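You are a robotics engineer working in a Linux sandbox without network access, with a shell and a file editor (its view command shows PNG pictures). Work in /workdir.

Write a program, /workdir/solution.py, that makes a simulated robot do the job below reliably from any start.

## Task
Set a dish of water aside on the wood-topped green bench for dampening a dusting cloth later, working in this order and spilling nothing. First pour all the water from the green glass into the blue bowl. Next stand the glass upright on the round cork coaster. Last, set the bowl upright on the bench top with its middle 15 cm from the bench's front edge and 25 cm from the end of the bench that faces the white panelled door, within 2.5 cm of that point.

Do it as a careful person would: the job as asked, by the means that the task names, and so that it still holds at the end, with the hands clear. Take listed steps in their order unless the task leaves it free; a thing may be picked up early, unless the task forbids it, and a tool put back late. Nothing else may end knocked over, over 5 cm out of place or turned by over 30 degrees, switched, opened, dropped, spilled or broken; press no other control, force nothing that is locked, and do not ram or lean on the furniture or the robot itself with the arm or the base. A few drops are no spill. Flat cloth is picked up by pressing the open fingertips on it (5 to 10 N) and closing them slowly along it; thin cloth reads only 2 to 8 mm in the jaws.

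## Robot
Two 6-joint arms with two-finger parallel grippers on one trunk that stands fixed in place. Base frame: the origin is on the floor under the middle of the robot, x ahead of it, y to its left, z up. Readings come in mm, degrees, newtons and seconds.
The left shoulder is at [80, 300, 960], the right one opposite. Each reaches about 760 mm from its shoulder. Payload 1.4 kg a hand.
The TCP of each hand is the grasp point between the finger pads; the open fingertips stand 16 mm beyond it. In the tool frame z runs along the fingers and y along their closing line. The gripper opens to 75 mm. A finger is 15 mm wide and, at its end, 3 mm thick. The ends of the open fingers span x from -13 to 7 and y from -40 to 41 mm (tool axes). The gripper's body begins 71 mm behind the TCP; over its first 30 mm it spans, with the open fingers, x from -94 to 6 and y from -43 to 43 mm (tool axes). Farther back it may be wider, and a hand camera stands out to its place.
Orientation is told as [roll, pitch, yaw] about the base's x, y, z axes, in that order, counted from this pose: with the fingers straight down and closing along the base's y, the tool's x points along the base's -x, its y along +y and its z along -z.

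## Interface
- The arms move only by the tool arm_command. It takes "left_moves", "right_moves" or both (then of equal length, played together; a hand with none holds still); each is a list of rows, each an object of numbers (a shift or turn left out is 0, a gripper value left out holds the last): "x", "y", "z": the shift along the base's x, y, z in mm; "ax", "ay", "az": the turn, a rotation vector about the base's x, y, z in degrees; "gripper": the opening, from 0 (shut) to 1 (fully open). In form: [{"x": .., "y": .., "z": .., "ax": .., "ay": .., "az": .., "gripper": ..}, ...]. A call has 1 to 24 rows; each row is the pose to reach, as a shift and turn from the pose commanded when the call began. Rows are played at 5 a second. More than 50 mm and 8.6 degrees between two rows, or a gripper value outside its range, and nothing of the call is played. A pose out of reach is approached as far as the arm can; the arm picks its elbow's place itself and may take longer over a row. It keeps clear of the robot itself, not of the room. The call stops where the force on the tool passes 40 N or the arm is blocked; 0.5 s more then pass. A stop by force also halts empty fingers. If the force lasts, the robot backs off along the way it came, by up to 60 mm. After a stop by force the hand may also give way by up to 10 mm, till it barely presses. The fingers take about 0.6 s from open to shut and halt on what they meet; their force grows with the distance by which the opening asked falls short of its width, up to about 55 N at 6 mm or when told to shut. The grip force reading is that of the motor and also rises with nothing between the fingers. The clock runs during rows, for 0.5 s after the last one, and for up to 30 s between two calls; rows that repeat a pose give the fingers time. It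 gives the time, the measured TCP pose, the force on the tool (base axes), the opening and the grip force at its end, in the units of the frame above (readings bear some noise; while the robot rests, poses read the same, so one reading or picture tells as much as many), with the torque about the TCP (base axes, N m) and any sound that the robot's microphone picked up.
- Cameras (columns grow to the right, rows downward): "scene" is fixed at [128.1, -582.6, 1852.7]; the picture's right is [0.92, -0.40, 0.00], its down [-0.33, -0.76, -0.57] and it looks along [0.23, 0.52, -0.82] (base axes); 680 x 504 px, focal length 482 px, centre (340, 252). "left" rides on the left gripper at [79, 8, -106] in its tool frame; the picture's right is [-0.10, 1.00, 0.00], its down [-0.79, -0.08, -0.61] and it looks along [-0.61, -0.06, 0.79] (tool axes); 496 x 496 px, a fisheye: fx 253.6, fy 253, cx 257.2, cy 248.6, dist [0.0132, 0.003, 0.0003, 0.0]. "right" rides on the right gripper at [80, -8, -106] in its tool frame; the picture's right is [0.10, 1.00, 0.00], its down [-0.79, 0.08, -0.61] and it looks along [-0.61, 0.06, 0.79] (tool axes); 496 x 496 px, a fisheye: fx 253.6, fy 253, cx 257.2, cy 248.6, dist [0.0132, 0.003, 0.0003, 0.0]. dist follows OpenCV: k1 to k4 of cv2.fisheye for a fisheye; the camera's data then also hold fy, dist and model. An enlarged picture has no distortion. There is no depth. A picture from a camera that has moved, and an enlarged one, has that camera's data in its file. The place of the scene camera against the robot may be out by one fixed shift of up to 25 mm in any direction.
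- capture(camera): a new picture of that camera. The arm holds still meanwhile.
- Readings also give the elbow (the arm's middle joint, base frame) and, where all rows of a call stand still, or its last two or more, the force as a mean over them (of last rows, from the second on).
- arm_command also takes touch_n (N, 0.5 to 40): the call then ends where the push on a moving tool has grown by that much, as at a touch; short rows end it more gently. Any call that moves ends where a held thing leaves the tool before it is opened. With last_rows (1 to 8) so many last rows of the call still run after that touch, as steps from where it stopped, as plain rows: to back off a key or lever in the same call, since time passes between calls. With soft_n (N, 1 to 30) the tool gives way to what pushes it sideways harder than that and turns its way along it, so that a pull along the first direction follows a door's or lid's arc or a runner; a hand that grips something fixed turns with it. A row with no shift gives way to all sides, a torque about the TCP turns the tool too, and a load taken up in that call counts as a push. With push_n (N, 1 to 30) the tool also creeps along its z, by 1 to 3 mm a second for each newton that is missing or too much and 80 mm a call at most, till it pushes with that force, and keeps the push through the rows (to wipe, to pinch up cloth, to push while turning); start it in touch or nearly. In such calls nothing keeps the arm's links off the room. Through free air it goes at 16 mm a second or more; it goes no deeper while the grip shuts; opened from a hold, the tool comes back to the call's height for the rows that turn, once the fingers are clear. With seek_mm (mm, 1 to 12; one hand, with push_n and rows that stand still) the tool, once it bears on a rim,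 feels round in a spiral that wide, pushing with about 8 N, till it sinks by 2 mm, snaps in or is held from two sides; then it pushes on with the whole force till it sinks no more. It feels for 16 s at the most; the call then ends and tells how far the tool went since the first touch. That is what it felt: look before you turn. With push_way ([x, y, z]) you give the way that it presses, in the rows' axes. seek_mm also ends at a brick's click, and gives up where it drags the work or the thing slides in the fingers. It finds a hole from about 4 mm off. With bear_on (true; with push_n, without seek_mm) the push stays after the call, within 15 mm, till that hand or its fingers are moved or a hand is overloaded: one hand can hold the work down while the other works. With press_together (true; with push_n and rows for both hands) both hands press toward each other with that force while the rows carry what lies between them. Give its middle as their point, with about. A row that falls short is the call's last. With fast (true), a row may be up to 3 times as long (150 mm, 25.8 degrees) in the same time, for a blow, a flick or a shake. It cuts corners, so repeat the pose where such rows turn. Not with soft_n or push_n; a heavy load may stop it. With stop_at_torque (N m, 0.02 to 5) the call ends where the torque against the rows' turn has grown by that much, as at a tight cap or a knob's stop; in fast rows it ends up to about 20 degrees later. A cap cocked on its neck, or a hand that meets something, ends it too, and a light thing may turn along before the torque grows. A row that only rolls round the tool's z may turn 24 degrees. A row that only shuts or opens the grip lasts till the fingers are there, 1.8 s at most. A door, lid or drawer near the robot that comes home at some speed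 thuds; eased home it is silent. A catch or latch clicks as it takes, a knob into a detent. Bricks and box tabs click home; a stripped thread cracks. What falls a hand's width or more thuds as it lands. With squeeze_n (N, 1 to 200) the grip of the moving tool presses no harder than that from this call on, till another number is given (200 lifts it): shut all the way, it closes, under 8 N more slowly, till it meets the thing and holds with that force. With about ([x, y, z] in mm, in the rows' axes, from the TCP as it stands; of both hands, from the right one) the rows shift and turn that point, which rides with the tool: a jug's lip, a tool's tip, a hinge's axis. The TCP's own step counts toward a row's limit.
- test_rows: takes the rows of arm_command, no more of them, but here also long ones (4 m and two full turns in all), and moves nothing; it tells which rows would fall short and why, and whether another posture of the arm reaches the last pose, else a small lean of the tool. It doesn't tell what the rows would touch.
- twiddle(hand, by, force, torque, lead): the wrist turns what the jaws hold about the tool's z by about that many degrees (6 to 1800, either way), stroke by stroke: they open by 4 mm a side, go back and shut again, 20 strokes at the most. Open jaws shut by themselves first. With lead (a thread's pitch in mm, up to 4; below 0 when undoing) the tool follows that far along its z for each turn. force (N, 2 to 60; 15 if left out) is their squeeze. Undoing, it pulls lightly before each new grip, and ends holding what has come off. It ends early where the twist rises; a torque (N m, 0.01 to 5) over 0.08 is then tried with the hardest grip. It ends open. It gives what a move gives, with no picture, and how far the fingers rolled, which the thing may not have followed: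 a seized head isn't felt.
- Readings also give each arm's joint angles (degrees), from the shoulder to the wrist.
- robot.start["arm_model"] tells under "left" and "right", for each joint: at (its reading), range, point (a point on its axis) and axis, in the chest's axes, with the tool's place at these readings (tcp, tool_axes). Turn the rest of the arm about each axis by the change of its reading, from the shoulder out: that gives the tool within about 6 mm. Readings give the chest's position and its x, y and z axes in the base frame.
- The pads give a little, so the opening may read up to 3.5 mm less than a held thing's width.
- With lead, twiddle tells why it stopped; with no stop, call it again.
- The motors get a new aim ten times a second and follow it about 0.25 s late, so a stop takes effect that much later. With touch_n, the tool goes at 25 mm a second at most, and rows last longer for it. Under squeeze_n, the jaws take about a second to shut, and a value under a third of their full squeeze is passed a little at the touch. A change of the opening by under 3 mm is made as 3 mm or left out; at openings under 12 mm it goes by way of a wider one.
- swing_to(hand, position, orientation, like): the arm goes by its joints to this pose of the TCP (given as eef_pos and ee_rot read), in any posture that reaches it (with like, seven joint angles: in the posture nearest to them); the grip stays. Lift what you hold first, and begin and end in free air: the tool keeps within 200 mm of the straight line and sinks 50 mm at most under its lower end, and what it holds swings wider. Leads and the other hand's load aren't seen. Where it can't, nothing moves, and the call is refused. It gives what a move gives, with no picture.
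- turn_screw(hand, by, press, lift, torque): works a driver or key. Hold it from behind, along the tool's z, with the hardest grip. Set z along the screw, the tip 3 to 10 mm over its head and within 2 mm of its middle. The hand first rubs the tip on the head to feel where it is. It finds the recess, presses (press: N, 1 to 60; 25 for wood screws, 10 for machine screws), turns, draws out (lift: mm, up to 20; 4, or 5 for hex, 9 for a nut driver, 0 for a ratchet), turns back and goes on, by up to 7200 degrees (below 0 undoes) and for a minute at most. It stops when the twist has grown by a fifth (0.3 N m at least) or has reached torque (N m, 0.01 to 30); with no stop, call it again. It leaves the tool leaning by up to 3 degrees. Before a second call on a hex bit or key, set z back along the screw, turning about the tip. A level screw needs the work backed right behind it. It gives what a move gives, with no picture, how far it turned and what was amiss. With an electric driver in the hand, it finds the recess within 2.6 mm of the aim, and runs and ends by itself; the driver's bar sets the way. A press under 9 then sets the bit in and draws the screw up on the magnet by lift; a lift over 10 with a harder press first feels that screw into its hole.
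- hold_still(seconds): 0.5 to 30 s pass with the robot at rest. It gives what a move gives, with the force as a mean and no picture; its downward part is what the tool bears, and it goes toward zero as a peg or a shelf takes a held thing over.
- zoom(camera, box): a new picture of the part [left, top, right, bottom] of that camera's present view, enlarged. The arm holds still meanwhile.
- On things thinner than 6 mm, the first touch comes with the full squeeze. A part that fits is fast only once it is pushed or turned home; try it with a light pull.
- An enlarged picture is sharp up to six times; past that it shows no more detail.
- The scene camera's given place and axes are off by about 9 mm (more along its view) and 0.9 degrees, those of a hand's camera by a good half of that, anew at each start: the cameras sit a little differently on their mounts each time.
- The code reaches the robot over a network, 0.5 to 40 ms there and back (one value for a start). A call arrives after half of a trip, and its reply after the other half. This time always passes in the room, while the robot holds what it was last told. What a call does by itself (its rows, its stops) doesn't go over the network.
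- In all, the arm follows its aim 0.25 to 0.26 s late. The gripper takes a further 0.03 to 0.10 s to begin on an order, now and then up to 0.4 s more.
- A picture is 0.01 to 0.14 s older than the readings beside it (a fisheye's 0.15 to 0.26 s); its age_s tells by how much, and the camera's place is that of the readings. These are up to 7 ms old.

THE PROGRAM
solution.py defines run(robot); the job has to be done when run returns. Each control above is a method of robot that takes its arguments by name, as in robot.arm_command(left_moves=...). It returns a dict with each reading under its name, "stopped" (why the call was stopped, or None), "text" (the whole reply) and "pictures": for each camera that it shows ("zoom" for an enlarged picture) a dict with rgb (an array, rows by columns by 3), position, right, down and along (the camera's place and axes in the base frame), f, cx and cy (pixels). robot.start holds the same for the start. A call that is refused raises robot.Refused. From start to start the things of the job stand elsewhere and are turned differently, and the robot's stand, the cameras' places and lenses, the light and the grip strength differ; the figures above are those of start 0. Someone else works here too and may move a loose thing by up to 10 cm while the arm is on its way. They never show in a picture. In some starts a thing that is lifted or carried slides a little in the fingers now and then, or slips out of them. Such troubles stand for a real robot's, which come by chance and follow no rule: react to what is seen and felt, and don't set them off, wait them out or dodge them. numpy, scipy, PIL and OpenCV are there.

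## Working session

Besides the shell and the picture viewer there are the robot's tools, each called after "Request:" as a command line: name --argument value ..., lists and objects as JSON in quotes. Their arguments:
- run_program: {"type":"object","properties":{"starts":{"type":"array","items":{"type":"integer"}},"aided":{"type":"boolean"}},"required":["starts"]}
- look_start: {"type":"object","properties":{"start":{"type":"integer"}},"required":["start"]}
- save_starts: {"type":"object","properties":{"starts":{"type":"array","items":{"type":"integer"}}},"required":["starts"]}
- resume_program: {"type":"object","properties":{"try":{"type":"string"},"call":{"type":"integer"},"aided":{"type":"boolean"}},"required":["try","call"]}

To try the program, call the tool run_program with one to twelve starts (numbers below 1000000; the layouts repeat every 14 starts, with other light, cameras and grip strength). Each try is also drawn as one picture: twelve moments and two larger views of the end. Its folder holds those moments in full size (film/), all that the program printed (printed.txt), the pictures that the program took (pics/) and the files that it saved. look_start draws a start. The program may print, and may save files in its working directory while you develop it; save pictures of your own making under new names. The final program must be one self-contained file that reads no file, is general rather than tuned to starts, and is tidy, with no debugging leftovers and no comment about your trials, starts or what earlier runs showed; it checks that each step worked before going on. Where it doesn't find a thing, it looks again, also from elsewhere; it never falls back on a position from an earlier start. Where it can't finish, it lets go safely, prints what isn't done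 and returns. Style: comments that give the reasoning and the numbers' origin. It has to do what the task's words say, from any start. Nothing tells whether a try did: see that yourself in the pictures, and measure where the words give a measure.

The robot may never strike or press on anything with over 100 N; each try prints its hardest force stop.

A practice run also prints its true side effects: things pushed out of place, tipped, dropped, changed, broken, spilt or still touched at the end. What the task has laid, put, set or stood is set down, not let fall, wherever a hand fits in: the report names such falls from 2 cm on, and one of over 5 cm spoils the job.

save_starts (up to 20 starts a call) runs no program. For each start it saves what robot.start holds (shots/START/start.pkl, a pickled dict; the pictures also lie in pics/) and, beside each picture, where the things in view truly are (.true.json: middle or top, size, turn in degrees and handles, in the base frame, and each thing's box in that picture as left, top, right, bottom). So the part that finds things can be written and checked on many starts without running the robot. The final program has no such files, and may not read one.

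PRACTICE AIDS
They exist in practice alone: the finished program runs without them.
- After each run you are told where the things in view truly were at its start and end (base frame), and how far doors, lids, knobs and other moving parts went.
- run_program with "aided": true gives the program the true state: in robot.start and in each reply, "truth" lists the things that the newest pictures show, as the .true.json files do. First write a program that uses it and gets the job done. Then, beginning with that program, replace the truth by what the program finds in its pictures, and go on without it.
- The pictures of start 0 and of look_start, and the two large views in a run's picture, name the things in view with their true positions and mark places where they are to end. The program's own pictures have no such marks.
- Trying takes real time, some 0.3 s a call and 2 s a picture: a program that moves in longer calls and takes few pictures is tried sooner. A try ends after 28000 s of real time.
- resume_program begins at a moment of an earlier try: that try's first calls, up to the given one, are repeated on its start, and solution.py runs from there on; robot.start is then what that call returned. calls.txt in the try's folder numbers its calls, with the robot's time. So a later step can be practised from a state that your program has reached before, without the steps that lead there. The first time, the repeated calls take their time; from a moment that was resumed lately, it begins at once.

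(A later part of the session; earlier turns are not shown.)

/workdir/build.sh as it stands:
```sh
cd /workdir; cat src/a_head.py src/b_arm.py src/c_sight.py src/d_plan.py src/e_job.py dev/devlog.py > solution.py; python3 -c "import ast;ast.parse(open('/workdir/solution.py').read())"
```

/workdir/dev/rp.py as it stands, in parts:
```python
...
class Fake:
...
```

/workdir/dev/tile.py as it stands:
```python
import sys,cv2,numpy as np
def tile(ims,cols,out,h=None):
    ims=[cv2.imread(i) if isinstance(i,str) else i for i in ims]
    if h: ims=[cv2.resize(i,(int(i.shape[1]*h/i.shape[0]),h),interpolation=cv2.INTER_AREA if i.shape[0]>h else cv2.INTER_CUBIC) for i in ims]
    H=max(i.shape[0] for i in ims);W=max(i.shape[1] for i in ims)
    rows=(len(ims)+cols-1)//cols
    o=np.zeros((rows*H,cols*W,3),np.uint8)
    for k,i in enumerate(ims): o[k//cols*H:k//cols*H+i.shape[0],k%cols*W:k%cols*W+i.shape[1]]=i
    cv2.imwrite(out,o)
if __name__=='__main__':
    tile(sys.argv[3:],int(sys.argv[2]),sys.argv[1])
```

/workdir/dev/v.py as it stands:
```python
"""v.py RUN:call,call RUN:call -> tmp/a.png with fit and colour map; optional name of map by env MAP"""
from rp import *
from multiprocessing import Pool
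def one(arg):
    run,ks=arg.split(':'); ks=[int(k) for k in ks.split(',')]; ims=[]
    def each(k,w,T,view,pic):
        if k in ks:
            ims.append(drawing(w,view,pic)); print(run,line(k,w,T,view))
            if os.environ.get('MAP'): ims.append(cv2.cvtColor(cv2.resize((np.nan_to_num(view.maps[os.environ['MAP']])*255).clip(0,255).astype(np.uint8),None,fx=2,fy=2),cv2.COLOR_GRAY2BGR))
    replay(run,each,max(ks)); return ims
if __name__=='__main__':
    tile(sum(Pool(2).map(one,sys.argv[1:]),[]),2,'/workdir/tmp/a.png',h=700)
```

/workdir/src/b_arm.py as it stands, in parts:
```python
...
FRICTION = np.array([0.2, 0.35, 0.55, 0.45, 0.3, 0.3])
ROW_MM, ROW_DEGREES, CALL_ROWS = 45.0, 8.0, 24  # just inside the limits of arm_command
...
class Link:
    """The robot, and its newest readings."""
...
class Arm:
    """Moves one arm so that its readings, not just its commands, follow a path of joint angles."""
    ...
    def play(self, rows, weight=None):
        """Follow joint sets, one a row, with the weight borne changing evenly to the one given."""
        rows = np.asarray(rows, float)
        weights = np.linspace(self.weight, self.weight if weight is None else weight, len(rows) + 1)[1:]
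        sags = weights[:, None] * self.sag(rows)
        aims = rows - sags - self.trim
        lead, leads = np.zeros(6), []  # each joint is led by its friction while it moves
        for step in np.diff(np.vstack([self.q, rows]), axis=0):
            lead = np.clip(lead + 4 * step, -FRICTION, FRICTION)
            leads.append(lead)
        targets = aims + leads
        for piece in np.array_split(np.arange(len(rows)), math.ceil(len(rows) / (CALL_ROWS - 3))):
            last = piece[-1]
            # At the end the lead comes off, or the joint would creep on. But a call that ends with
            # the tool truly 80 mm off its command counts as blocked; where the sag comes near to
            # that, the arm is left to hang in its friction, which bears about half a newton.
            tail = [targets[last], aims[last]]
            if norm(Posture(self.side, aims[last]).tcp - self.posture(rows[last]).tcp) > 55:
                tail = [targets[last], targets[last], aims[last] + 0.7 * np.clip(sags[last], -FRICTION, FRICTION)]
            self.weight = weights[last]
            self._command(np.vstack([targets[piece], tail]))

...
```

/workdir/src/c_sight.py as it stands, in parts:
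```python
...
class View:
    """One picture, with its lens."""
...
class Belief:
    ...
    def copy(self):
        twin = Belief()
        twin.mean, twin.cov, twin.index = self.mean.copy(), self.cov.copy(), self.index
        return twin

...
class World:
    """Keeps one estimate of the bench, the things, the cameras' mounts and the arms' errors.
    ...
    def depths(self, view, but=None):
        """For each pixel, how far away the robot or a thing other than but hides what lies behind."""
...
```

```bash
cd /workdir; ls runs/020_start11 runs/020_start11/pics; cd dev; cat > b11.py <<'E'
from rp import *
log=pickle.load(open('/workdir/runs/020_start11/log.pkl','rb')); robot=Fake(log); link=Link(robot); arms=[Arm(link,'left'),Arm(link,'right')]; w=World(link,arms)
pic=log[1][2]['pictures']['scene']; view=View('scene',pic); print(view.wood)
d=w.depths(view)
im=pic['rgb'][...,::-1].copy(); m=cv2.cvtColor((np.nan_to_num(view.maps['bench'])*255).astype(np.uint8),cv2.COLOR_GRAY2BGR); m[d<5e3]=(255,0,255)
cv2.imwrite('/workdir/tmp/a.png',np.hstack([im,m]))
E
python3 b11.py
```

```text
runs/020_start11:
calls.txt
film
film.png
log.pkl
log.txt
pics
printed.txt
solution.py

runs/020_start11/pics:
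000_left.json
000_left.png
000_right.json
000_right.png
000_scene.json
000_scene.png
001_scene.json
001_scene.png
002_scene.json
002_scene.png
003_left.json
003_left.png
004_right.json
004_right.png
[-0.3 -0.5]
```

View /workdir/tmp/a.png

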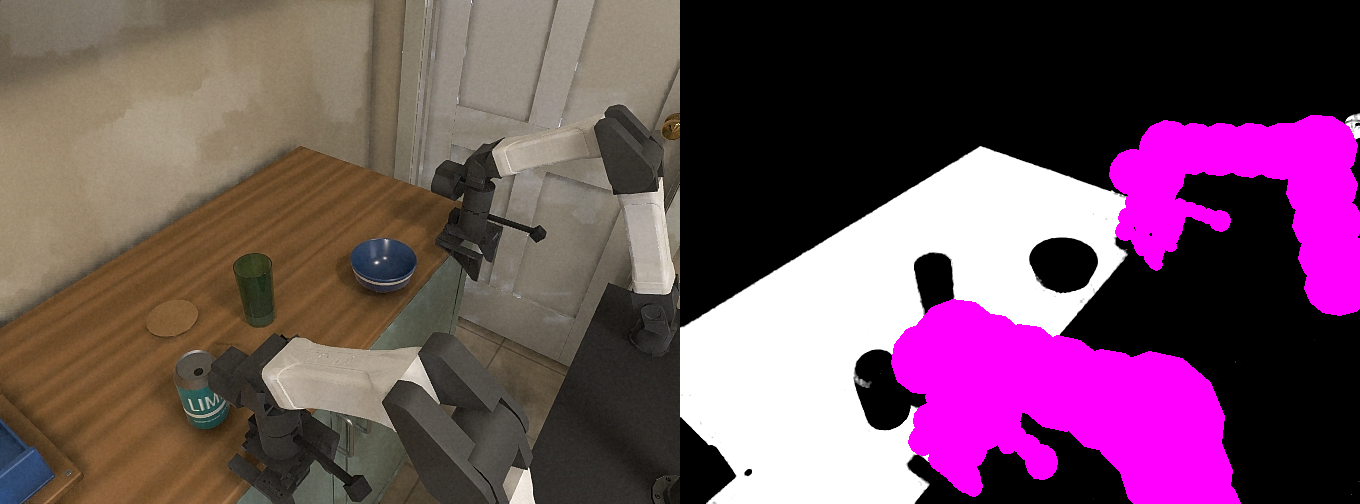

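Request:
save_starts --starts '[100,101,102,103,104,105,106,107,108,109,110,111,112,113,114,115,116,117,118,119]'

```text
shots/100: start.pkl, pics/000_scene.true.json, pics/000_right.true.json, pics/000_left.true.json
shots/101: start.pkl, pics/000_scene.true.json, pics/000_right.true.json, pics/000_left.true.json
shots/102: start.pkl, pics/000_scene.true.json, pics/000_right.true.json, pics/000_left.true.json
shots/103: start.pkl, pics/000_scene.true.json, pics/000_right.true.json, pics/000_left.true.json
shots/104: start.pkl, pics/000_scene.true.json, pics/000_right.true.json, pics/000_left.true.json
shots/105: start.pkl, pics/000_scene.true.json, pics/000_right.true.json, pics/000_left.true.json
shots/106: start.pkl, pics/000_scene.true.json, pics/000_right.true.json, pics/000_left.true.json
shots/107: start.pkl, pics/000_scene.true.json, pics/000_right.true.json, pics/000_left.true.json
shots/108: start.pkl, pics/000_scene.true.json, pics/000_right.true.json, pics/000_left.true.json
shots/109: start.pkl, pics/000_scene.true.json, pics/000_right.true.json, pics/000_left.true.json
shots/110: start.pkl, pics/000_scene.true.json, pics/000_right.true.json, pics/000_left.true.json
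shots/111: start.pkl, pics/000_scene.true.json, pics/000_right.true.json, pics/000_left.true.json
shots/112: start.pkl, pics/000_scene.true.json, pics/000_right.true.json, pics/000_left.true.json
shots/113: start.pkl, pics/000_scene.true.json, pics/000_right.true.json, pics/000_left.true.json
shots/114: start.pkl, pics/000_scene.true.json, pics/000_right.true.json, pics/000_left.true.json
shots/115: start.pkl, pics/000_scene.true.json, pics/000_right.true.json, pics/000_left.true.json
shots/116: start.pkl, pics/000_scene.true.json, pics/000_right.true.json, pics/000_left.true.json
shots/117: start.pkl, pics/000_scene.true.json, pics/000_right.true.json, pics/000_left.true.json
shots/118: start.pkl, pics/000_scene.true.json, pics/000_right.true.json, pics/000_left.true.json
shots/119: start.pkl, pics/000_scene.true.json, pics/000_right.true.json, pics/000_left.true.json
```

Request:
save_starts --starts '[120,121,122,123,124,125,126,127,128,129,130,131,132,133,134,135,136,137,138,139]'

```text
shots/120: start.pkl, pics/000_scene.true.json, pics/000_right.true.json, pics/000_left.true.json
shots/121: start.pkl, pics/000_scene.true.json, pics/000_right.true.json, pics/000_left.true.json
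shots/122: start.pkl, pics/000_scene.true.json, pics/000_right.true.json, pics/000_left.true.json
shots/123: start.pkl, pics/000_scene.true.json, pics/000_right.true.json, pics/000_left.true.json
shots/124: start.pkl, pics/000_scene.true.json, pics/000_right.true.json, pics/000_left.true.json
shots/125: start.pkl, pics/000_scene.true.json, pics/000_right.true.json, pics/000_left.true.json
shots/126: start.pkl, pics/000_scene.true.json, pics/000_right.true.json, pics/000_left.true.json
shots/127: start.pkl, pics/000_scene.true.json, pics/000_right.true.json, pics/000_left.true.json
shots/128: start.pkl, pics/000_scene.true.json, pics/000_right.true.json, pics/000_left.true.json
shots/129: start.pkl, pics/000_scene.true.json, pics/000_right.true.json, pics/000_left.true.json
shots/130: start.pkl, pics/000_scene.true.json, pics/000_right.true.json, pics/000_left.true.json
shots/131: start.pkl, pics/000_scene.true.json, pics/000_right.true.json, pics/000_left.true.json
shots/132: start.pkl, pics/000_scene.true.json, pics/000_right.true.json, pics/000_left.true.json
shots/133: start.pkl, pics/000_scene.true.json, pics/000_right.true.json, pics/000_left.true.json
shots/134: start.pkl, pics/000_scene.true.json, pics/000_right.true.json, pics/000_left.true.json
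shots/135: start.pkl, pics/000_scene.true.json, pics/000_right.true.json, pics/000_left.true.json
shots/136: start.pkl, pics/000_scene.true.json, pics/000_right.true.json, pics/000_left.true.json
shots/137: start.pkl, pics/000_scene.true.json, pics/000_right.true.json, pics/000_left.true.json
shots/138: start.pkl, pics/000_scene.true.json, pics/000_right.true.json, pics/000_left.true.json
shots/139: start.pkl, pics/000_scene.true.json, pics/000_right.true.json, pics/000_left.true.json
```

```bash
cd /workdir; ls shots | tr '\n' ' '; for s in 10 13; do echo "== $s"; grep -n "" runs/020_start$s/log.txt | sed -n '/take bowl/,$p' | cut -d: -f2- | sed 's/gla.\[[^]]*\]//; s/can.\[[^]]*\]//; s/coa.\[[^]]*\]//' | cut -c1-150 | grep -v "go right miss.*w 0.00"; done
```

```text
0 1 10 100 101 102 103 104 105 106 107 108 109 11 110 111 112 113 114 115 116 117 118 119 12 120 121 122 123 124 125 126 127 128 129 13 130 131 132 133 134 135 136 137 138 139 14 15 16 17 18 19 2 3 4 5 6 7 8 9 == 10
94 take bowl dip 36 spin 60 merit 91 [-0. -0. -1.] 2
97 look ('scene', 'right')   bow+[-6. -0.5 -0. ]  
100 look ('scene', 'right')   bow+[-6. -0.2 -0. ]  
103 look ('scene', 'right')   bow+[-6. -0.1 -0. ]  
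106 look ('scene', 'right')   bow+[-6. -0.1 -0. ]  
109 look ('scene', 'right')   bow+[-6.1 0. -0. ]  
112 look ('scene', 'right')   bow+[-6.  0.1 -0. ]  
115 look ('scene', 'right')   bow+[-6.1 0.3 -0. ]  
121 look ('right',)   bow+[-6.2 0.4 -0. ]  
124 look ('right',)   bow+[-6.2 0.5 -0. ]  
125 shut 6.9
127 lift miss 6.9 -> 2.6 w 3.26 3.0
129 look ('right', 'scene')   bow+[-7.5 8.9 13.6] H(h 55.8 dip 38.4 z 18.7 tilt 2.7)  
129 INTERRUPTED the bowl has slipped out
135 recovered   bow+[-5.6 5.1 -0. ]  
135 take bowl dip 36 spin 60 merit 91 [-0. -0. -1.] 1
138 look ('scene', 'right')   bow+[-5.6 5.1 -0. ]  
144 look ('right',)   bow+[-5.6 5.1 -0. ]  
150 look ('right',)   bow+[-5.5 5. -0. ]  
151 shut 3.7
152 lift miss 3.3 -> 3.3 w 3.70 3.7
154 look ('right', 'scene')   bow+[-5.9 5.1 0.8] H(h 51.1 dip 35.5 z 21.8 tilt 1.5)  
154 stand bowl spin 30.0 [-0. -0. -1.] [0. 0. 0.] 1
156 go right miss 12.1 -> 4.4 w 2.79 width 3.3
158 look ('scene', 'right')   bow+[-6.  6.4 1.1] H(h 63.4 dip 36.2 z 6.1 tilt 0.1)  
158 INTERRUPTED the bowl has slid too far in the fingers
161 down [ 0.6  2.8 -0.1] 3.3
167 recovered   bow+[-5.2 4.9 -0. ]  
167 take bowl dip 36 spin 60 merit 91 [-0. -0. -1.] 1
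170 look ('scene', 'right')   bow+[-5.2 4.9 -0. ]  
175 look ('right',)   bow+[-5.2 4.9 -0. ]  
179 look ('right',)   bow+[-5.2 4.9 -0. ]  
180 shut 7.0
182 lift miss 4.9 -> 0.6 w 3.91 7.0
184 look ('right', 'scene')   bow+[-5.1 6.3 0.1] H(h 49.4 dip 37.1 z 22.1 tilt 1.2)  
184 stand bowl spin 30.0 [-0. -0. -1.] [0. 0. 0.] 1
185 go right miss 1.5 -> 1.5 w 3.91 width 5.7
187 look ('scene', 'right')   bow+[-5.8 3.7 -1.4] H(h 49.7 dip 39.3 z 21.6 tilt 2.2)  
188 go right miss 1.8 -> 1.8 w 3.91 width 5.7
190 look ('scene', 'right')   bow+[-5.7 4.2 -1.3] H(h 49.1 dip 40.1 z 22.8 tilt 3.0)  
191 go right miss 2.6 -> 2.6 w 3.91 width 5.7
193 look ('scene', 'right')   bow+[-5.7 5.7 -0.7] H(h 48.4 dip 41.0 z 26.4 tilt 4.4)  
195 go right miss 5.7 -> 1.2 w 3.59 width 5.7
196 go right miss 1.2 -> 1.2 w 3.59 width 5.7
197 down [ 0.8  2.4 -2. ] 5.7
205 look_at right   bow+[-6.1 6.2 -0. ]  
205 placed bowl [1.2 3.  0. ]
== 13
78 take bowl dip 36 spin 60 merit 90 [-0. -0. -1.] 2
81 look ('scene', 'right')   bow+[-11.4 -6.4 -0. ]  
84 look ('scene', 'right')   bow+[-11.3 -6.4 -0. ]  
87 look ('scene', 'right')   bow+[-11.4 -6.4 -0. ]  
90 look ('scene', 'right')   bow+[-11.3 -6.3 -0. ]  
93 look ('scene', 'right')   bow+[-11.3 -6.3 -0. ]  
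96 look ('scene', 'right')   bow+[-11.2 -6.3 -0. ]  
101 look ('right',)   bow+[-11.3 -6.2 -0. ]  
104 look ('right',)   bow+[-11.4 -6.2 -0. ]  
105 shut 4.9
107 lift miss 4.4 -> 3.0 w 3.87 4.9
109 look ('right', 'scene')   bow+[-12.1 -5.2 -0. ] H(h 50.6 dip 36.8 z 19.0 tilt 0.6)  
109 stand bowl spin 30.0 [-0. -0. -1.] [0. 0. 0.] 1
110 go right miss 6.6 -> 6.6 w 3.87 width 3.5
112 look ('scene', 'right')   bow+[-13.9 -3.9  4.6] H(h 55.3 dip 33.5 z 20.6 tilt 2.1)  
113 go right miss 2.2 -> 2.2 w 3.87 width 3.5
115 look ('scene', 'right')   bow+[-12.4 -3.  0.6] H(h 57.5 dip 35.8 z 13.6 tilt 0.7)  
115 INTERRUPTED the bowl has slid too far in the fingers
118 go right miss 1.6 -> 1.6 w 3.87 width 3.5
119 down [-1.   2.6  0.6] 3.5
125 recovered   bow+[-12. -4. -0.]  
125 take bowl dip 36 spin 50 merit 92 [-0. -0. -1.] 1
128 look ('scene', 'right')   bow+[-12. -4. -0.]  
133 look ('right',)   bow+[-11.9 -4.  -0. ]  
136 look ('right',)   bow+[-11.9 -3.9 -0. ]  
137 shut 6.1
138 lift miss 1.0 -> 1.0 w 3.70 6.1
140 look ('right', 'scene')   bow+[-11.4 -3.8 -0.5] H(h 51.0 dip 36.6 z 21.6 tilt 1.2)  
140 stand bowl spin 30.0 [-0. -0. -1.] [0. 0. 0.] 1
141 go right miss 1.9 -> 1.9 w 3.70 width 6.1
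143 look ('scene', 'right')   bow+[-11.8 -5.1 -0.6] H(h 50.9 dip 36.9 z 21.4 tilt 0.6)  
144 go right miss 2.0 -> 2.0 w 3.70 width 6.0
146 look ('scene', 'right')   bow+[-12.2 -3.5 -1.3] H(h 50.4 dip 37.5 z 22.7 tilt 1.1)  
148 go right miss 3.1 -> 1.8 w 3.33 width 6.0
149 go right miss 1.2 -> 1.2 w 3.33 width 6.0
150 down [-0.5  0.6 -2.1] 6.0
157 look_at right   bow+[-13.4 -4.1 -0. ]  
157 placed bowl [0.9 0.5 0. ]
```

```bash
cd /workdir; sed -n '/take glass/,/^150 /p' runs/020_start1/log.txt | sed 's/bow.\[[^]]*\]//; s/can.\[[^]]*\]//; s/coa.\[[^]]*\]//' | cut -c1-130 | grep -v "go left miss.*w 0.00" | grep -v "^[0-9]* look.*\] *$"; cat dev/cl.py; cat dev/tr.py
```

```text
14 take glass dip 5 spin -20 merit 117 [-0. -0. -1.] 1
32 shut 66.2
33 STOP stopped in row 11 (left hand): the arm was blocked; the commanded pose is now the measured one
33 INTERRUPTED stopped in row 11 (left hand): the arm was blocked; the commanded pose is now the measured one
37 down [ 3.  -0.4 -0.1] 66.2
43 recovered  gla+[-4. -2.7 -0. ]   
43 take glass dip 5 spin -20 merit 119 [-0. -0. -1.] 1
58 shut 66.3
60 STOP stopped in row 4 (left hand): the arm was blocked; the commanded pose is now the measured one
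60 INTERRUPTED stopped in row 4 (left hand): the arm was blocked; the commanded pose is now the measured one
64 down [ 2.3 -2.1 -1. ] 66.3
70 recovered  gla+[-5. -3.4 -0. ]   
70 take glass dip 5 spin -20 merit 119 [-0. -0. -1.] 1
83 shut 66.2
85 STOP stopped in row 4 (left hand): the arm was blocked; the commanded pose is now the measured one
85 INTERRUPTED stopped in row 4 (left hand): the arm was blocked; the commanded pose is now the measured one
89 down [ 3.1 -0.1 -0.4] 66.2
95 recovered  gla+[-6. -3.2 0. ]   
95 take glass dip 5 spin -20 merit 119 [-0. -0. -1.] 1
107 shut 66.0
110 STOP stopped in row 4 (left hand): the arm was blocked; the commanded pose is now the measured one
110 INTERRUPTED stopped in row 4 (left hand): the arm was blocked; the commanded pose is now the measured one
114 down [ 2.3 -0.9 -1.8] 66.0
120 recovered  gla+[-5.8 -2.8 0. ]   
120 take glass dip 5 spin -20 merit 119 [-0. -0. -1.] 1
134 shut 66.0
136 lift miss 6.4 -> 2.1 w 3.54 66.0
138 look ('left', 'scene')  gla+[-7.6 -2.4 -0.6] H(h 104.8 dip 3.1 z 17.4 tilt 2.1)   
138 pour -95.0 -50.0 20.0 2
139 go left miss 4.4 -> 4.4 w 3.54 width 66.0
141 look ('scene', 'left')  gla+[-6.5 -1. -0.1] H(h 105.1 dip 3.6 z 14.9 tilt 0.1)   
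142 go left miss 1.9 -> 1.9 w 3.54 width 66.0
144 look ('scene', 'left')  gla+[-6.1 -2.4 -2.1] H(h 105.7 dip 5.2 z 19.0 tilt 1.8)   
145 go left miss 2.5 -> 2.5 w 3.54 width 66.0
147 look ('scene', 'left')  gla+[-7.2 -3.5 -2. ] H(h 105.8 dip 5.4 z 19.1 tilt 2.1)   
151 look ('scene', 'left')  gla+[-6. -1.7 -1. ] H(h 105.6 dip 5.0 z 47.7 tilt 30.0)   
152 72 1.539877106008912  gla+[-6.3 -1.4 0.8] H(h 105.6 dip 5.0 z 115.6 tilt 71.8)   
153 112 2.049146867509044  gla+[-5.4 -3.3 4.1] H(h 105.6 dip 5.0 z 195.6 tilt 112.1)   
156 poured 113.30176541013242 [  1.1  17.6 116.8] w 2.6  gla+[-7.2 -6.  3. ] H(h 103.2 dip 3.2 z 199.8 tilt 113.3)   
157 upright w 2.6
159 look ('scene', 'left')  gla+[-7. -4.2 -2.2] H(h 105.2 dip 5.2 z 23.8 tilt 0.4)   
159 stand glass spin 10.0 [-0. -0. -1.] [ 0. -0.  0.] 1
160 go left miss 7.2 -> 7.2 w 2.60 width 65.4
162 look ('scene', 'left')  gla+[-6.6 -5.2 -0.2] H(h 104.0 dip 5.8 z 19.8 tilt 0.2)   
163 go left miss 1.6 -> 1.6 w 2.60 width 65.4
165 look ('scene', 'left')  gla+[-6.8 -4.2 -1. ] H(h 104.2 dip 5.3 z 28.0 tilt 0.2)   
166 go left miss 0.7 -> 0.7 w 2.60 width 65.4
167 go left miss 1.6 -> 1.6 w 2.60 width 65.4
168 down [ 2.6  1.4 -1.3] 65.4
176 placed glass [1.6 1.5 0. ]
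176 take bowl dip 47 spin 70 merit 91 [-0. -0. -1.] 1
177 go right miss 2.6 -> 2.6 w 0.00 width 75.0
180 go right miss 3.0 -> 3.0 w 0.00 width 75.0
183 go right miss 3.9 -> 3.9 w 0.00 width 75.0
186 go right miss 3.5 -> 3.5 w 0.00 width 75.0
189 go right miss 3.6 -> 3.6 w 0.00 width 75.0
195 go right miss 9.2 -> 5.9 w 0.00 width 75.0
196 go right miss 1.9 -> 1.9 w 0.00 width 75.0
199 go right miss 2.5 -> 0.8 w 0.00 width 75.0
200 go right miss 1.3 -> 1.3 w 0.00 width 75.0
202 shut 5.9
203 lift miss 2.2 -> 2.2 w 3.70 5.9
205 look ('right', 'scene')  gla+[-5.5 -3.1 -0.5]  H(h 46.4 dip 48.6 z 22.8 tilt 1.5)  
205 stand bowl spin 30.0 [-0. -0. -1.] [0. 0. 0.] 1
206 go right miss 3.0 -> 3.0 w 3.70 width 5.9
208 look ('scene', 'right')  gla+[-5.6 -3.2 -0.5]  H(h 46.4 dip 48.2 z 20.1 tilt 1.4)  
209 go right miss 5.6 -> 5.6 w 3.70 width 5.9
211 look ('scene', 'right')  gla+[-5.6 -3.1 -0.5]  H(h 46.7 dip 48.4 z 27.6 tilt 1.2)  
212 go right miss 5.4 -> 5.4 w 3.70 width 5.9
214 look ('scene', 'right')  gla+[-5.6 -3.1 -0.5]  H(h 47.6 dip 48.4 z 27.5 tilt 1.6)  
216 go right miss 5.9 -> 2.2 w 3.37 width 5.9
217 go right miss 1.1 -> 1.1 w 3.37 width 5.9
218 down [0.8 0.3 0.5] 5.9
221 go right miss 3.3 -> 3.3 w 0.00 width 75.0
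223 go right miss 6.1 -> 6.1 w 0.00 width 75.0
225 placed bowl [2.3 1.3 0. ]
import pickle,sys
for f in ('a_head','b_arm'): exec(open(f'/workdir/src/{f}.py').read())
np.set_printoptions(precision=1,suppress=True,linewidth=200)
L=pickle.load(open(f'../runs/{sys.argv[1]}/log.pkl','rb')); a,b=int(sys.argv[2]),int(sys.argv[3]); h=sys.argv[4] if len(sys.argv)>4 else 'left'
for k in range(a,min(b+1,len(L))):
    n,kw,r=L[k]
    if 'left_eef_pos' not in r: continue
    m=kw.get(h+'_moves') or [{}]
    print(k,r['time_s'],len(m),np.array([m[-1].get(c,0) for c in ('x','y','z','ax','ay','az')]),'->',r[h+'_eef_pos'],r[h+'_ee_rot'],'F',r[h+'_force'],'q',np.array(r[h+'_joint angles'])[[0,1,3,4,5,6]],r[h+'_gripper_width'],(r['stopped'] or '')[:60],[(t['centre'],t.get('tilt')) for t in r.get('truth') or [] if ('glass' if h=='left' else 'bowl') in t['name']])
import pickle,sys
for f in ('a_head','b_arm'): exec(open(f'/workdir/src/{f}.py').read())
np.set_printoptions(precision=1,suppress=True,linewidth=200)
L=pickle.load(open(f'../runs/{sys.argv[1]}/log.pkl','rb')); key=sys.argv[2]; h='left' if key=='glass' else 'right'; last=None
for k,(n,kw,r) in enumerate(L):
    if 'left_eef_pos' in r: R=r
    if R[h+'_gripper_width']>72: continue
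    for t in r.get('truth') or []:
        if key in t['name']:
            A=Rotation.from_euler('xyz',R[h+'_ee_rot'],degrees=True).as_matrix()@FINGERS_DOWN
            s=(R['time_s'],)
            if s!=last: print(k,R['time_s'],'in tool',(np.array(t['centre'])-R[h+'_eef_pos'])@A,'tilt',t.get('tilt'),'z',t.get('foot_top_z'),'dip %.1f'%np.degrees(np.arcsin(-A[2,2])),'w',R[h+'_gripper_width'],R[h+'_gripper_force'])
            last=s
```

```bash
cd /workdir; for r in 012 013 014 015 016 017 018; do echo "=== $r"; sed -n '/^def run(robot):/,$p' runs/${r}_start1/solution.py | tail -22 | cut -c1-170; cut -c1-170 runs/${r}_start1/printed.txt | head -24; done 2>/dev/null | tail -150
```

```text
            tp=home[0]+[0,0,h]; tA=R.from_rotvec([-.375*a,-.927*a,0],degrees=True)*home[1]
            out.append(dict(zip(('x','y','z','ax','ay','az'),map(float,np.r_[tp-S['p'],(tA*S['A'].inv()).as_rotvec(degrees=True)]))))
        r=robot.arm_command(left_moves=out,**kw)
        S['p'],S['A']=tp,tA
        p,A=pose(r)
        e=p-S['p']; a=np.degrees((A*S['A'].inv()).magnitude())
        dq=joints_for(1,p,A.as_matrix()@FINGERS_DOWN)-joints_for(1,tp,tA.as_matrix()@FINGERS_DOWN)
        S['prev']=S.get('now')
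        S['now']='z %.1f e %.1f a %.2f'%(r['left_eef_pos'][2],np.linalg.norm(e),a)+' F %.1f'%r['left_force'][2]+str(dq[1:4])
        if r['stopped']: S['p'],S['A']=p,A; print(name,'STOP after',S['prev'])
        return not r['stopped']
    for A_,dh,da in ((5.8,1,0),(5.8,0,.15),(4.5,1,0),(7,1,-.1),(5.8,1,.1)):
        up=[(10*k,A_/6.5*k) for k in range(1,10)]
        if go('first',up+[up[-1],(80,A_*8/6.5),(70,A_*7/6.5),(65,A_)]):
            print(A_,dh,da,S['now'])
            for k in range(1,14):
                if not go('step %d'%k,[(65+dh*k,A_+da*k)]): break
            else: print('no stop',S['now'])
        go(' down',[(30,2),(10,1),(0,0),(0,0)])
5.8 1 0 z 1067.2 e 31.8 a 4.80 F -0.2[1.6 0.1 3.1]
step 1 STOP after z 1067.2 e 31.8 a 4.80 F -0.2[1.6 0.1 3.1]
5.8 0 0.15 z 1083.2 e 16.7 a 1.71 F -1.7[ 1.9 -1.1  0.9]
step 4 STOP after z 1081.2 e 18.6 a 2.06 F -1.9[ 1.9 -1.   1.1]
4.5 1 0 z 1084.0 e 15.3 a 1.71 F -0.6[ 1.4 -0.5  0.8]
step 2 STOP after z 1084.1 e 16.2 a 1.71 F -0.6[ 1.4 -0.3  0.6]
first STOP after z 1039.7 e 5.9 a 0.52 F 0.7[-0.5 -0.   0. ]
5.8 1 0.1 z 1087.5 e 11.9 a 1.21 F -1.4[ 1.2 -0.5  0.5]
step 2 STOP after z 1086.4 e 13.9 a 1.52 F -2.8[ 1.2 -0.3  0.6]
=== 015
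    p,A=pose(robot.start); S={'p':p-[-.6,-1.6,4.9],'A':R.from_rotvec([.26,.65,0],degrees=True)*A,'t':robot.start['time_s']}
    home=S['p'].copy(),S['A']
    def go(name,rows,**kw):
        out=[]
        for h,a in rows:
            tp=home[0]+[0,0,h]; tA=R.from_rotvec([-.375*a,-.927*a,0],degrees=True)*home[1]
            out.append(dict(zip(('x','y','z','ax','ay','az'),map(float,np.r_[tp-S['p'],(tA*S['A'].inv()).as_rotvec(degrees=True)]))))
        r=robot.arm_command(left_moves=out,**kw)
        S['p'],S['A']=tp,tA
        p,A=pose(r)
        e=p-S['p']; a=np.degrees((A*S['A'].inv()).magnitude())
        dq=joints_for(1,p,A.as_matrix()@FINGERS_DOWN)-joints_for(1,tp,tA.as_matrix()@FINGERS_DOWN)
        S['prev']=S.get('now')
        S['now']='z %.1f e %.1f a %.2f'%(r['left_eef_pos'][2],np.linalg.norm(e),a)+' F %.1f'%r['left_force'][2]+str(dq[1:4])
        if r['stopped']: S['p'],S['A']=p,A; print(name,'STOP after',S['prev'])
        return not r['stopped']
    up=[(9*k,.8*k) for k in range(1,9)]
    tests=[('tail 4',up+[up[-1]]*4),('step+3',[(74,6.4)]*4),('step+2',[(76,6.4)]*3),('step+1',[(78,6.4)]*2),('step+1',[(79,6.4)]*2),('step+1',[(80,6.6)]*2),('still 1',[(8
      ('down1+1',[(79,6.6)]*2),('down1',[(78,6.6)]),('up1',[(79,6.6)]),('up1',[(80,6.6)]),('up1',[(81,6.6)])]
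    for name,rows in tests:
        if not go(name,rows): break
        print(name,S['now'])
tail 4 STOP after None
=== 016
            tp=home[0]+[0,0,h]; tA=R.from_rotvec([-.375*a,-.927*a,0],degrees=True)*home[1]
            out.append(dict(zip(('x','y','z','ax','ay','az'),map(float,np.r_[tp-S['p'],(tA*S['A'].inv()).as_rotvec(degrees=True)]))))
        r=robot.arm_command(left_moves=out,**kw)
        S['p'],S['A']=tp,tA
        p,A=pose(r)
        e=p-S['p']; a=np.degrees((A*S['A'].inv()).magnitude())
        dq=joints_for(1,p,A.as_matrix()@FINGERS_DOWN)-joints_for(1,tp,tA.as_matrix()@FINGERS_DOWN)
        S['prev']=S.get('now')
        S['now']='z %.1f e %.1f a %.2f'%(r['left_eef_pos'][2],np.linalg.norm(e),a)+' F %.1f'%r['left_force'][2]+str(dq[1:4])
        if r['stopped']: S['p'],S['A']=p,A; S['now']=None; print(name,'STOP after',S['prev'])
        return not r['stopped']
    r=robot.test_rows(left_moves=[dict(x=300)]); print(r['text'][:400])
    def trial(name,calls):
        for k,rows in enumerate(calls):
            if not go(name+' %d'%k,rows): break
        else: print(name,'ok',S['now'])
        go('home',[(0,0)]*2)
    def ramp_(h,a,n=6): return [(h*k/n,a*k/n) for k in range(1,n+1)]
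    for h in (30,36,40):
        trial('pull %d then 1mm'%h,[ramp_(h+5,h*.1)]+[[(h+5+k*.5,h*.1)] for k in range(1,4)])
    for h in (30,36,42,50):
        trial('press %d then 1mm'%h,[ramp_(-h+5,-h*.1)]+[[(-h+5-k*.5,-h*.1)] for k in range(1,4)])
left hand would fall short: row 1 (row 1: the arm is stretched; short by 185.0 mm and 0.0 degrees; no clear posture reaches the last pose from here)
pull 30 then 1mm ok z 1041.6 e 28.9 a 3.30 F -4.3[1.7 0.7 0.9]
pull 36 then 1mm 0 STOP after z 1038.6 e 5.2 a 0.10 F 1.7[-0.2 -0.6  0.8]
pull 40 then 1mm 2 STOP after z 1042.3 e 37.1 a 4.91 F -5.6[1.9 0.8 2.2]
press 30 then 1mm ok z 1037.3 e 29.9 a 3.49 F 2.6[-1.8 -0.6 -1. ]
press 36 then 1mm ok z 1036.7 e 35.3 a 4.29 F 2.4[-2.2 -0.5 -1.6]
press 42 then 1mm ok z 1036.5 e 41.1 a 5.39 F 3.8[-2.3 -0.6 -2.5]
press 50 then 1mm ok z 1036.3 e 49.0 a 6.39 F 4.8[-2.6 -1.  -2.8]
=== 017
    p,A=pose(robot.start); S={'p':p-[-.6,-1.6,4.9],'A':R.from_rotvec([.26,.65,0],degrees=True)*A,'t':robot.start['time_s']}
    home=S['p'].copy(),S['A']
    def go(name,rows,**kw):
        out=[]
        for h,a in rows:
            tp=home[0]+[0,0,h]; tA=R.from_rotvec([-.375*a,-.927*a,0],degrees=True)*home[1]
            out.append(dict(zip(('x','y','z','ax','ay','az'),map(float,np.r_[tp-S['p'],(tA*S['A'].inv()).as_rotvec(degrees=True)]))))
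        r=robot.arm_command(left_moves=out,**kw)
        S['p'],S['A']=tp,tA
        p,A=pose(r)
        e=p-S['p']; a=np.degrees((A*S['A'].inv()).magnitude())
        dq=joints_for(1,p,A.as_matrix()@FINGERS_DOWN)-joints_for(1,tp,tA.as_matrix()@FINGERS_DOWN)
        S['prev']=S.get('now')
        S['now']='z %.1f e %.1f a %.2f'%(r['left_eef_pos'][2],np.linalg.norm(e),a)+' F %.1f'%r['left_force'][2]+str(dq[1:4])
        if r['stopped']: S['p'],S['A']=p,A; S['now']=None; print(name,'STOP after',S['prev'])
        return not r['stopped']
    def ramp_(h,a,n=6): return [(h*k/n,a*k/n) for k in range(1,n+1)]
    go('press',ramp_(-45,-5))
    for h in range(50,130,4):
        if not go('press %d'%h,[(-h+5,-h*.1)]): break
        if h%8==2: print(h,S['now'],robot.hold_still(seconds=.5)['left_force'])
    go('home',[(0,0)]*2)
50 z 1036.0 e 47.2 a 6.79 F 5.4[-2.3 -0.6 -3.8] [-3.8, 2.1, 4.6]
58 z 1035.6 e 54.8 a 7.90 F 4.5[-2.7 -0.7 -4.5] [-5.0, 2.4, 5.0]
66 z 1035.7 e 63.1 a 9.40 F 4.1[-2.7 -1.2 -5.5] [-6.0, 2.8, 5.6]
74 z 1035.5 e 71.0 a 10.70 F 6.5[-2.8 -1.5 -6.4] [-5.5, 3.0, 6.5]
82 z 1035.1 e 78.7 a 11.70 F 7.2[-3.2 -1.7 -6.8] [-5.5, 2.0, 5.8]
90 z 1034.8 e 86.4 a 12.80 F 6.7[-3.6 -1.8 -7.4] [-5.9, 2.3, 7.0]
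98 z 1034.2 e 93.9 a 14.10 F 8.9[-3.8 -2.  -8.4] [-6.4, 1.4, 7.6]
106 z 1034.2 e 102.1 a 15.51 F 9.0[-3.9 -2.3 -9.3] [-5.0, 1.7, 8.2]
114 z 1033.8 e 109.8 a 16.81 F 8.7[ -4.3  -2.2 -10.4] [-5.0, 1.4, 7.9]
122 z 1033.5 e 117.8 a 17.91 F 9.5[ -4.4  -2.8 -10.8] [-4.5, 2.0, 9.8]
press 126 STOP after z 1033.5 e 117.8 a 17.91 F 9.5[ -4.4  -2.8 -10.8]
=== 018
        return not r['stopped']
    def dip():
        r=S['r']; A=Rotation.from_euler('xyz',r['left_ee_rot'],degrees=True).as_matrix()@FINGERS_DOWN
        return math.degrees(math.asin(-A[2,2]))
    def relift(h=65,a=5.8):
        for k in range(4):
            if call([((h+25)*k/9,a*(h+25)/h*k/9,0) for k in range(1,10)]+[(h+25,a*(h+25)/h,0),(h+15,a*(h+15)/h,0),(h+5,a*(h+5)/h,0),(h,a,0)]): return
            print('relift stop'); h,a=38,5
    relift()
    T={'up':[(6,.5,0),(12,1,0)],'down':[(-6,-.5,0),(-12,-1,0)],'upstill':[(6,.5,0)]+[(12,1,0)]*6,'downstill':[(-6,-.5,0)]+[(-12,-1,0)]*6,
       'side':[(0,0,8),(0,0,16)],'back':[(0,0,-8),(0,0,-16)],'updown':[(8,.7,0),(16,1.4,0),(16,1.4,0),(8,.7,0),(0,0,0)],'tiny':[(.5,0,0)],'downup':[(-8,-.7,0),(-16,-1.4,0
    res={k:[] for k in T}
    for rep in range(4):
        for name,rows in T.items():
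            ok=call(rows); r=S['r']
            res[name].append('%.0f/%.1f/%.1f'%(r['left_eef_pos'][2]-1040,r['left_force'][2],np.linalg.norm(r['left_force'])) if ok else 'STOP')
            if not ok: relift(38,5)
            z=S['r']['left_eef_pos'][2]
            if abs(z-1070)>14 or abs(dip()-2.3)>3:
                h,a=1070-z,dip()-2.3
                if not call([(h/2+8,a/2,0),(h+15,a+1.3,0),(h+15,a+1.3,0),(h+7,a+.6,0),(h,a,0)]): print('fix stop'); relift(38,5)
    for k,v in res.items(): print(k,*v)
up STOP 25/-3.0/6.7 STOP 31/-5.4/8.9
down 25/-1.5/4.4 24/-1.9/4.0 26/-2.8/6.2 31/-1.4/2.8
upstill STOP STOP 26/-4.2/5.1 STOP
downstill 24/-0.6/3.3 24/-0.8/3.9 26/-1.5/2.7 33/-0.6/3.2
side 24/-0.8/3.1 24/-1.7/3.7 STOP 32/-0.8/3.4
back 24/-2.1/4.2 23/-4.7/5.9 31/-1.7/3.1 32/-2.7/2.8
updown 22/-1.9/3.9 23/-1.1/6.4 32/-0.9/4.4 30/-0.8/4.2
tiny 22/-1.4/2.8 22/-3.3/3.9 32/-1.5/3.9 30/-2.0/2.7
downup STOP 20/-4.7/6.7 STOP 25/-3.2/3.6
-tiny 24/-3.2/3.5 26/-2.0/5.4 31/-2.5/4.1 25/-2.5/4.0
```

```bash
cd /workdir/dev; python3 cl.py 020_start1 31 35 | cut -c1-250;  python3 cl.py 020_start1 58 60 | cut -c1-250; python3 cl.py 020_start1 134 139 | cut -c1-250
```

```text
32 54.9 2 [0 0 0 0 0 0] -> [673.8, 58.2, 1038.7] [-177.7, -88.3, 157.9] F [-4.2, 2.0, 0.4] q [ 22.1  38.2  86.9 -36.8  92.3   0. ] 66.2  [([691.0, 61.0, 965.0], 0)]
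33 58.2 11 [ 0.3  0.1 55.2 -1.9 -4.6  0.2] -> [674.8, 57.1, 1040.1] [-16.7, -89.4, -3.1] F [-2.7, -0.3, -0.7] q [ 22.1  38.   84.6 -32.   92.3   0.2] 66.2 stopped in row 11 (left hand): the arm was blocked; the comm [([689.0, 61.0, 966.0], 2)]
58 89.6 2 [0 0 0 0 0 0] -> [671.6, 59.3, 1040.6] [-177.4, -88.1, 157.3] F [-2.7, 1.5, 1.1] q [ 21.9  37.6  87.7 -37.1  91.8   0. ] 66.3  [([689.0, 61.0, 965.0], 0)]
59 92.4 11 [-0.3  1.1 56.1 -2.  -4.8  0. ] -> [672.6, 59.8, 1055.2] [177.7, -89.1, 162.3] F [-6.7, 1.8, -3.4] q [ 21.9  36.4  85.  -32.4  91.8  -0.1] 66.3  [([689.0, 61.0, 977.0], 1)]
60 94.2 4 [-1.1  0.4  5.9 -0.4 -0.7 -0. ] -> [670.9, 59.1, 1043.0] [-11.9, -88.8, -8.3] F [-0.4, -0.1, -1.9] q [ 21.9  36.7  85.4 -30.9  91.8   0.3] 66.3 stopped in row 4 (left hand): the arm was blocked; the comma [([685.0, 62.0, 966.0], 3)]
134 192.9 2 [0 0 0 0 0 0] -> [652.3, 68.6, 1039.4] [176.0, -88.1, 163.5] F [-2.0, 0.5, 0.5] q [ 21.7  33.3  95.1 -40.3  91.2  -0.2] 66.0  [([669.0, 71.0, 965.0], 0)]
135 195.8 11 [-0.  -1.2 54.1 -1.7 -4.8 -0.1] -> [655.6, 68.4, 1056.3] [171.2, -88.5, 168.4] F [2.3, -1.4, -5.2] q [ 21.6  32.5  91.9 -35.9  91.2  -0.3] 66.0  [([672.0, 70.0, 979.0], 1)]
136 197.2 4 [-3.3  0.3  4.9 -0.2 -0.4 -0.1] -> [651.5, 68.6, 1059.4] [-179.0, -88.2, 158.4] F [-1.6, 1.0, -4.2] q [ 21.6  31.5  93.1 -36.4  91.    0. ] 66.0  [([668.0, 71.0, 983.0], 0)]
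139 201.3 9 [-41.2  27.5  -4.7   2.2  -2.7 -10.6] -> [609.8, 95.0, 1055.9] [149.8, -86.1, 179.0] F [4.2, -1.2, -2.0] q [ 16.4  23.3 108.  -44.9  75.1  -1.1] 66.0  [([627.0, 94.0, 980.0], 2)]
```

```bash
cd /workdir; python3 - <<'E'
p='src/b_arm.py'; s=open(p).read()
def rep(a,b):
    global s
    assert s.count(a)==1,(s.count(a),a)
    s=s.replace(a,b)
rep("(CALL_ROWS - 3)","(CALL_ROWS - 4)")
rep('''            # that, the arm is left to hang in its friction, which bears about half a newton.
''','''            # that, the arm comes down from a little above, so that its friction bears half a newton.
''')
rep('''                tail = [targets[last], targets[last], aims[last] + 0.7 * np.clip(sags[last], -FRICTION, FRICTION)]
''','''                tail = aims[last] + np.outer([-2.5, -2.5, -0.5, 1.5], np.clip(sags[last], -FRICTION, FRICTION))
''')
open(p,'w').write(s)
E
grep -E "^(27|30|33|36) " runs/020_start5/log.txt runs/020_start10/log.txt | cut -c1-170; cd dev; export OMP_NUM_THREADS=1; timeout 500 python3 v.py 020_start5:29,30 020_start10:32,33
```

```text
runs/020_start5/log.txt:27 look ('scene', 'left')  gla+[0.3 -2.9 -0. ] bow+[0.6 -2.7 -0. ] can+[0.5 -5.2 0. ] coa+[0.6 -3.5 -0. ]
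runs/020_start5/log.txt:30 look ('left',)  gla+[0.3 -2.9 -0. ] bow+[3.8 -15.  -0. ] can-[0.6 -5.2 -0. ] coa-[0.7 -3.5 -0. ]
runs/020_start5/log.txt:30 CHANGED the bowl has moved
runs/020_start5/log.txt:30 take glass dip 22 spin -20 merit 120 [-0. -0. -1.] 1
runs/020_start5/log.txt:33 look ('scene', 'left')  gla+[0.1 -2.7 -0. ] bow+[-0.8 -5. -0. ] can+[0.4 -4.9 -0. ] coa+[0.5 -3.2 0. ]
runs/020_start5/log.txt:33 CHANGED the bowl has moved
runs/020_start5/log.txt:33 take glass dip 22 spin -40 merit 118 [-0. -0. -1.] 2
runs/020_start5/log.txt:36 look ('scene', 'left')  gla+[0. -2.7 -0. ] bow+[-0.5 -4. -0. ] can-[0.3 -4.7 0. ] coa+[0.3 -3.1 0. ]
runs/020_start10/log.txt:27 look ('scene', 'left')  gla+[-6.8 -0.9 -0. ] bow+[-5.4 -0.4 -0. ] can+[-8. -0.9 -0. ] coa+[-8.8 0.3 0. ]
runs/020_start10/log.txt:30 look ('left',)  gla+[-6.7 -0.9 -0. ] bow+[-5.4 -0.5 -0. ] can+[-7.9 -0.8 -0. ] coa-[-8.8 0.3 0. ]
runs/020_start10/log.txt:33 look ('left',)  gla+[-6.8 -0.9 -0. ] bow+[2.7 -9. -0. ] can-[-8. -0.9 -0. ] coa-[-8.9 0.2 0. ]
runs/020_start10/log.txt:33 CHANGED the bowl has moved
runs/020_start10/log.txt:33 take glass dip 5 spin -10 merit 122 [-0.5 -0.  -0.9] 1
runs/020_start10/log.txt:36 look ('scene', 'left')  gla+[-6.8 -0.8 -0. ] bow+[-5. -3. -0.] can+[-8.1 -0.7 -0. ] coa+[-8.8 0.4 0. ]
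runs/020_start10/log.txt:36 CHANGED the bowl has moved
runs/020_start10/log.txt:36 take glass dip 10 spin -10 merit 122 [-0. -0. -1.] 1
020_start5 30 lef gla+[0.3 -2.9 -0. ] bow+[3.8 -15.  -0. ] can-[0.6 -5.2 -0. ] coa-[0.7 -3.5 -0. ]
020_start10 33 lef gla+[-6.8 -0.9 -0. ] bow+[2.7 -9. -0. ] can-[-8. -0.9 -0. ] coa-[-8.9 0.2 0. ]
```

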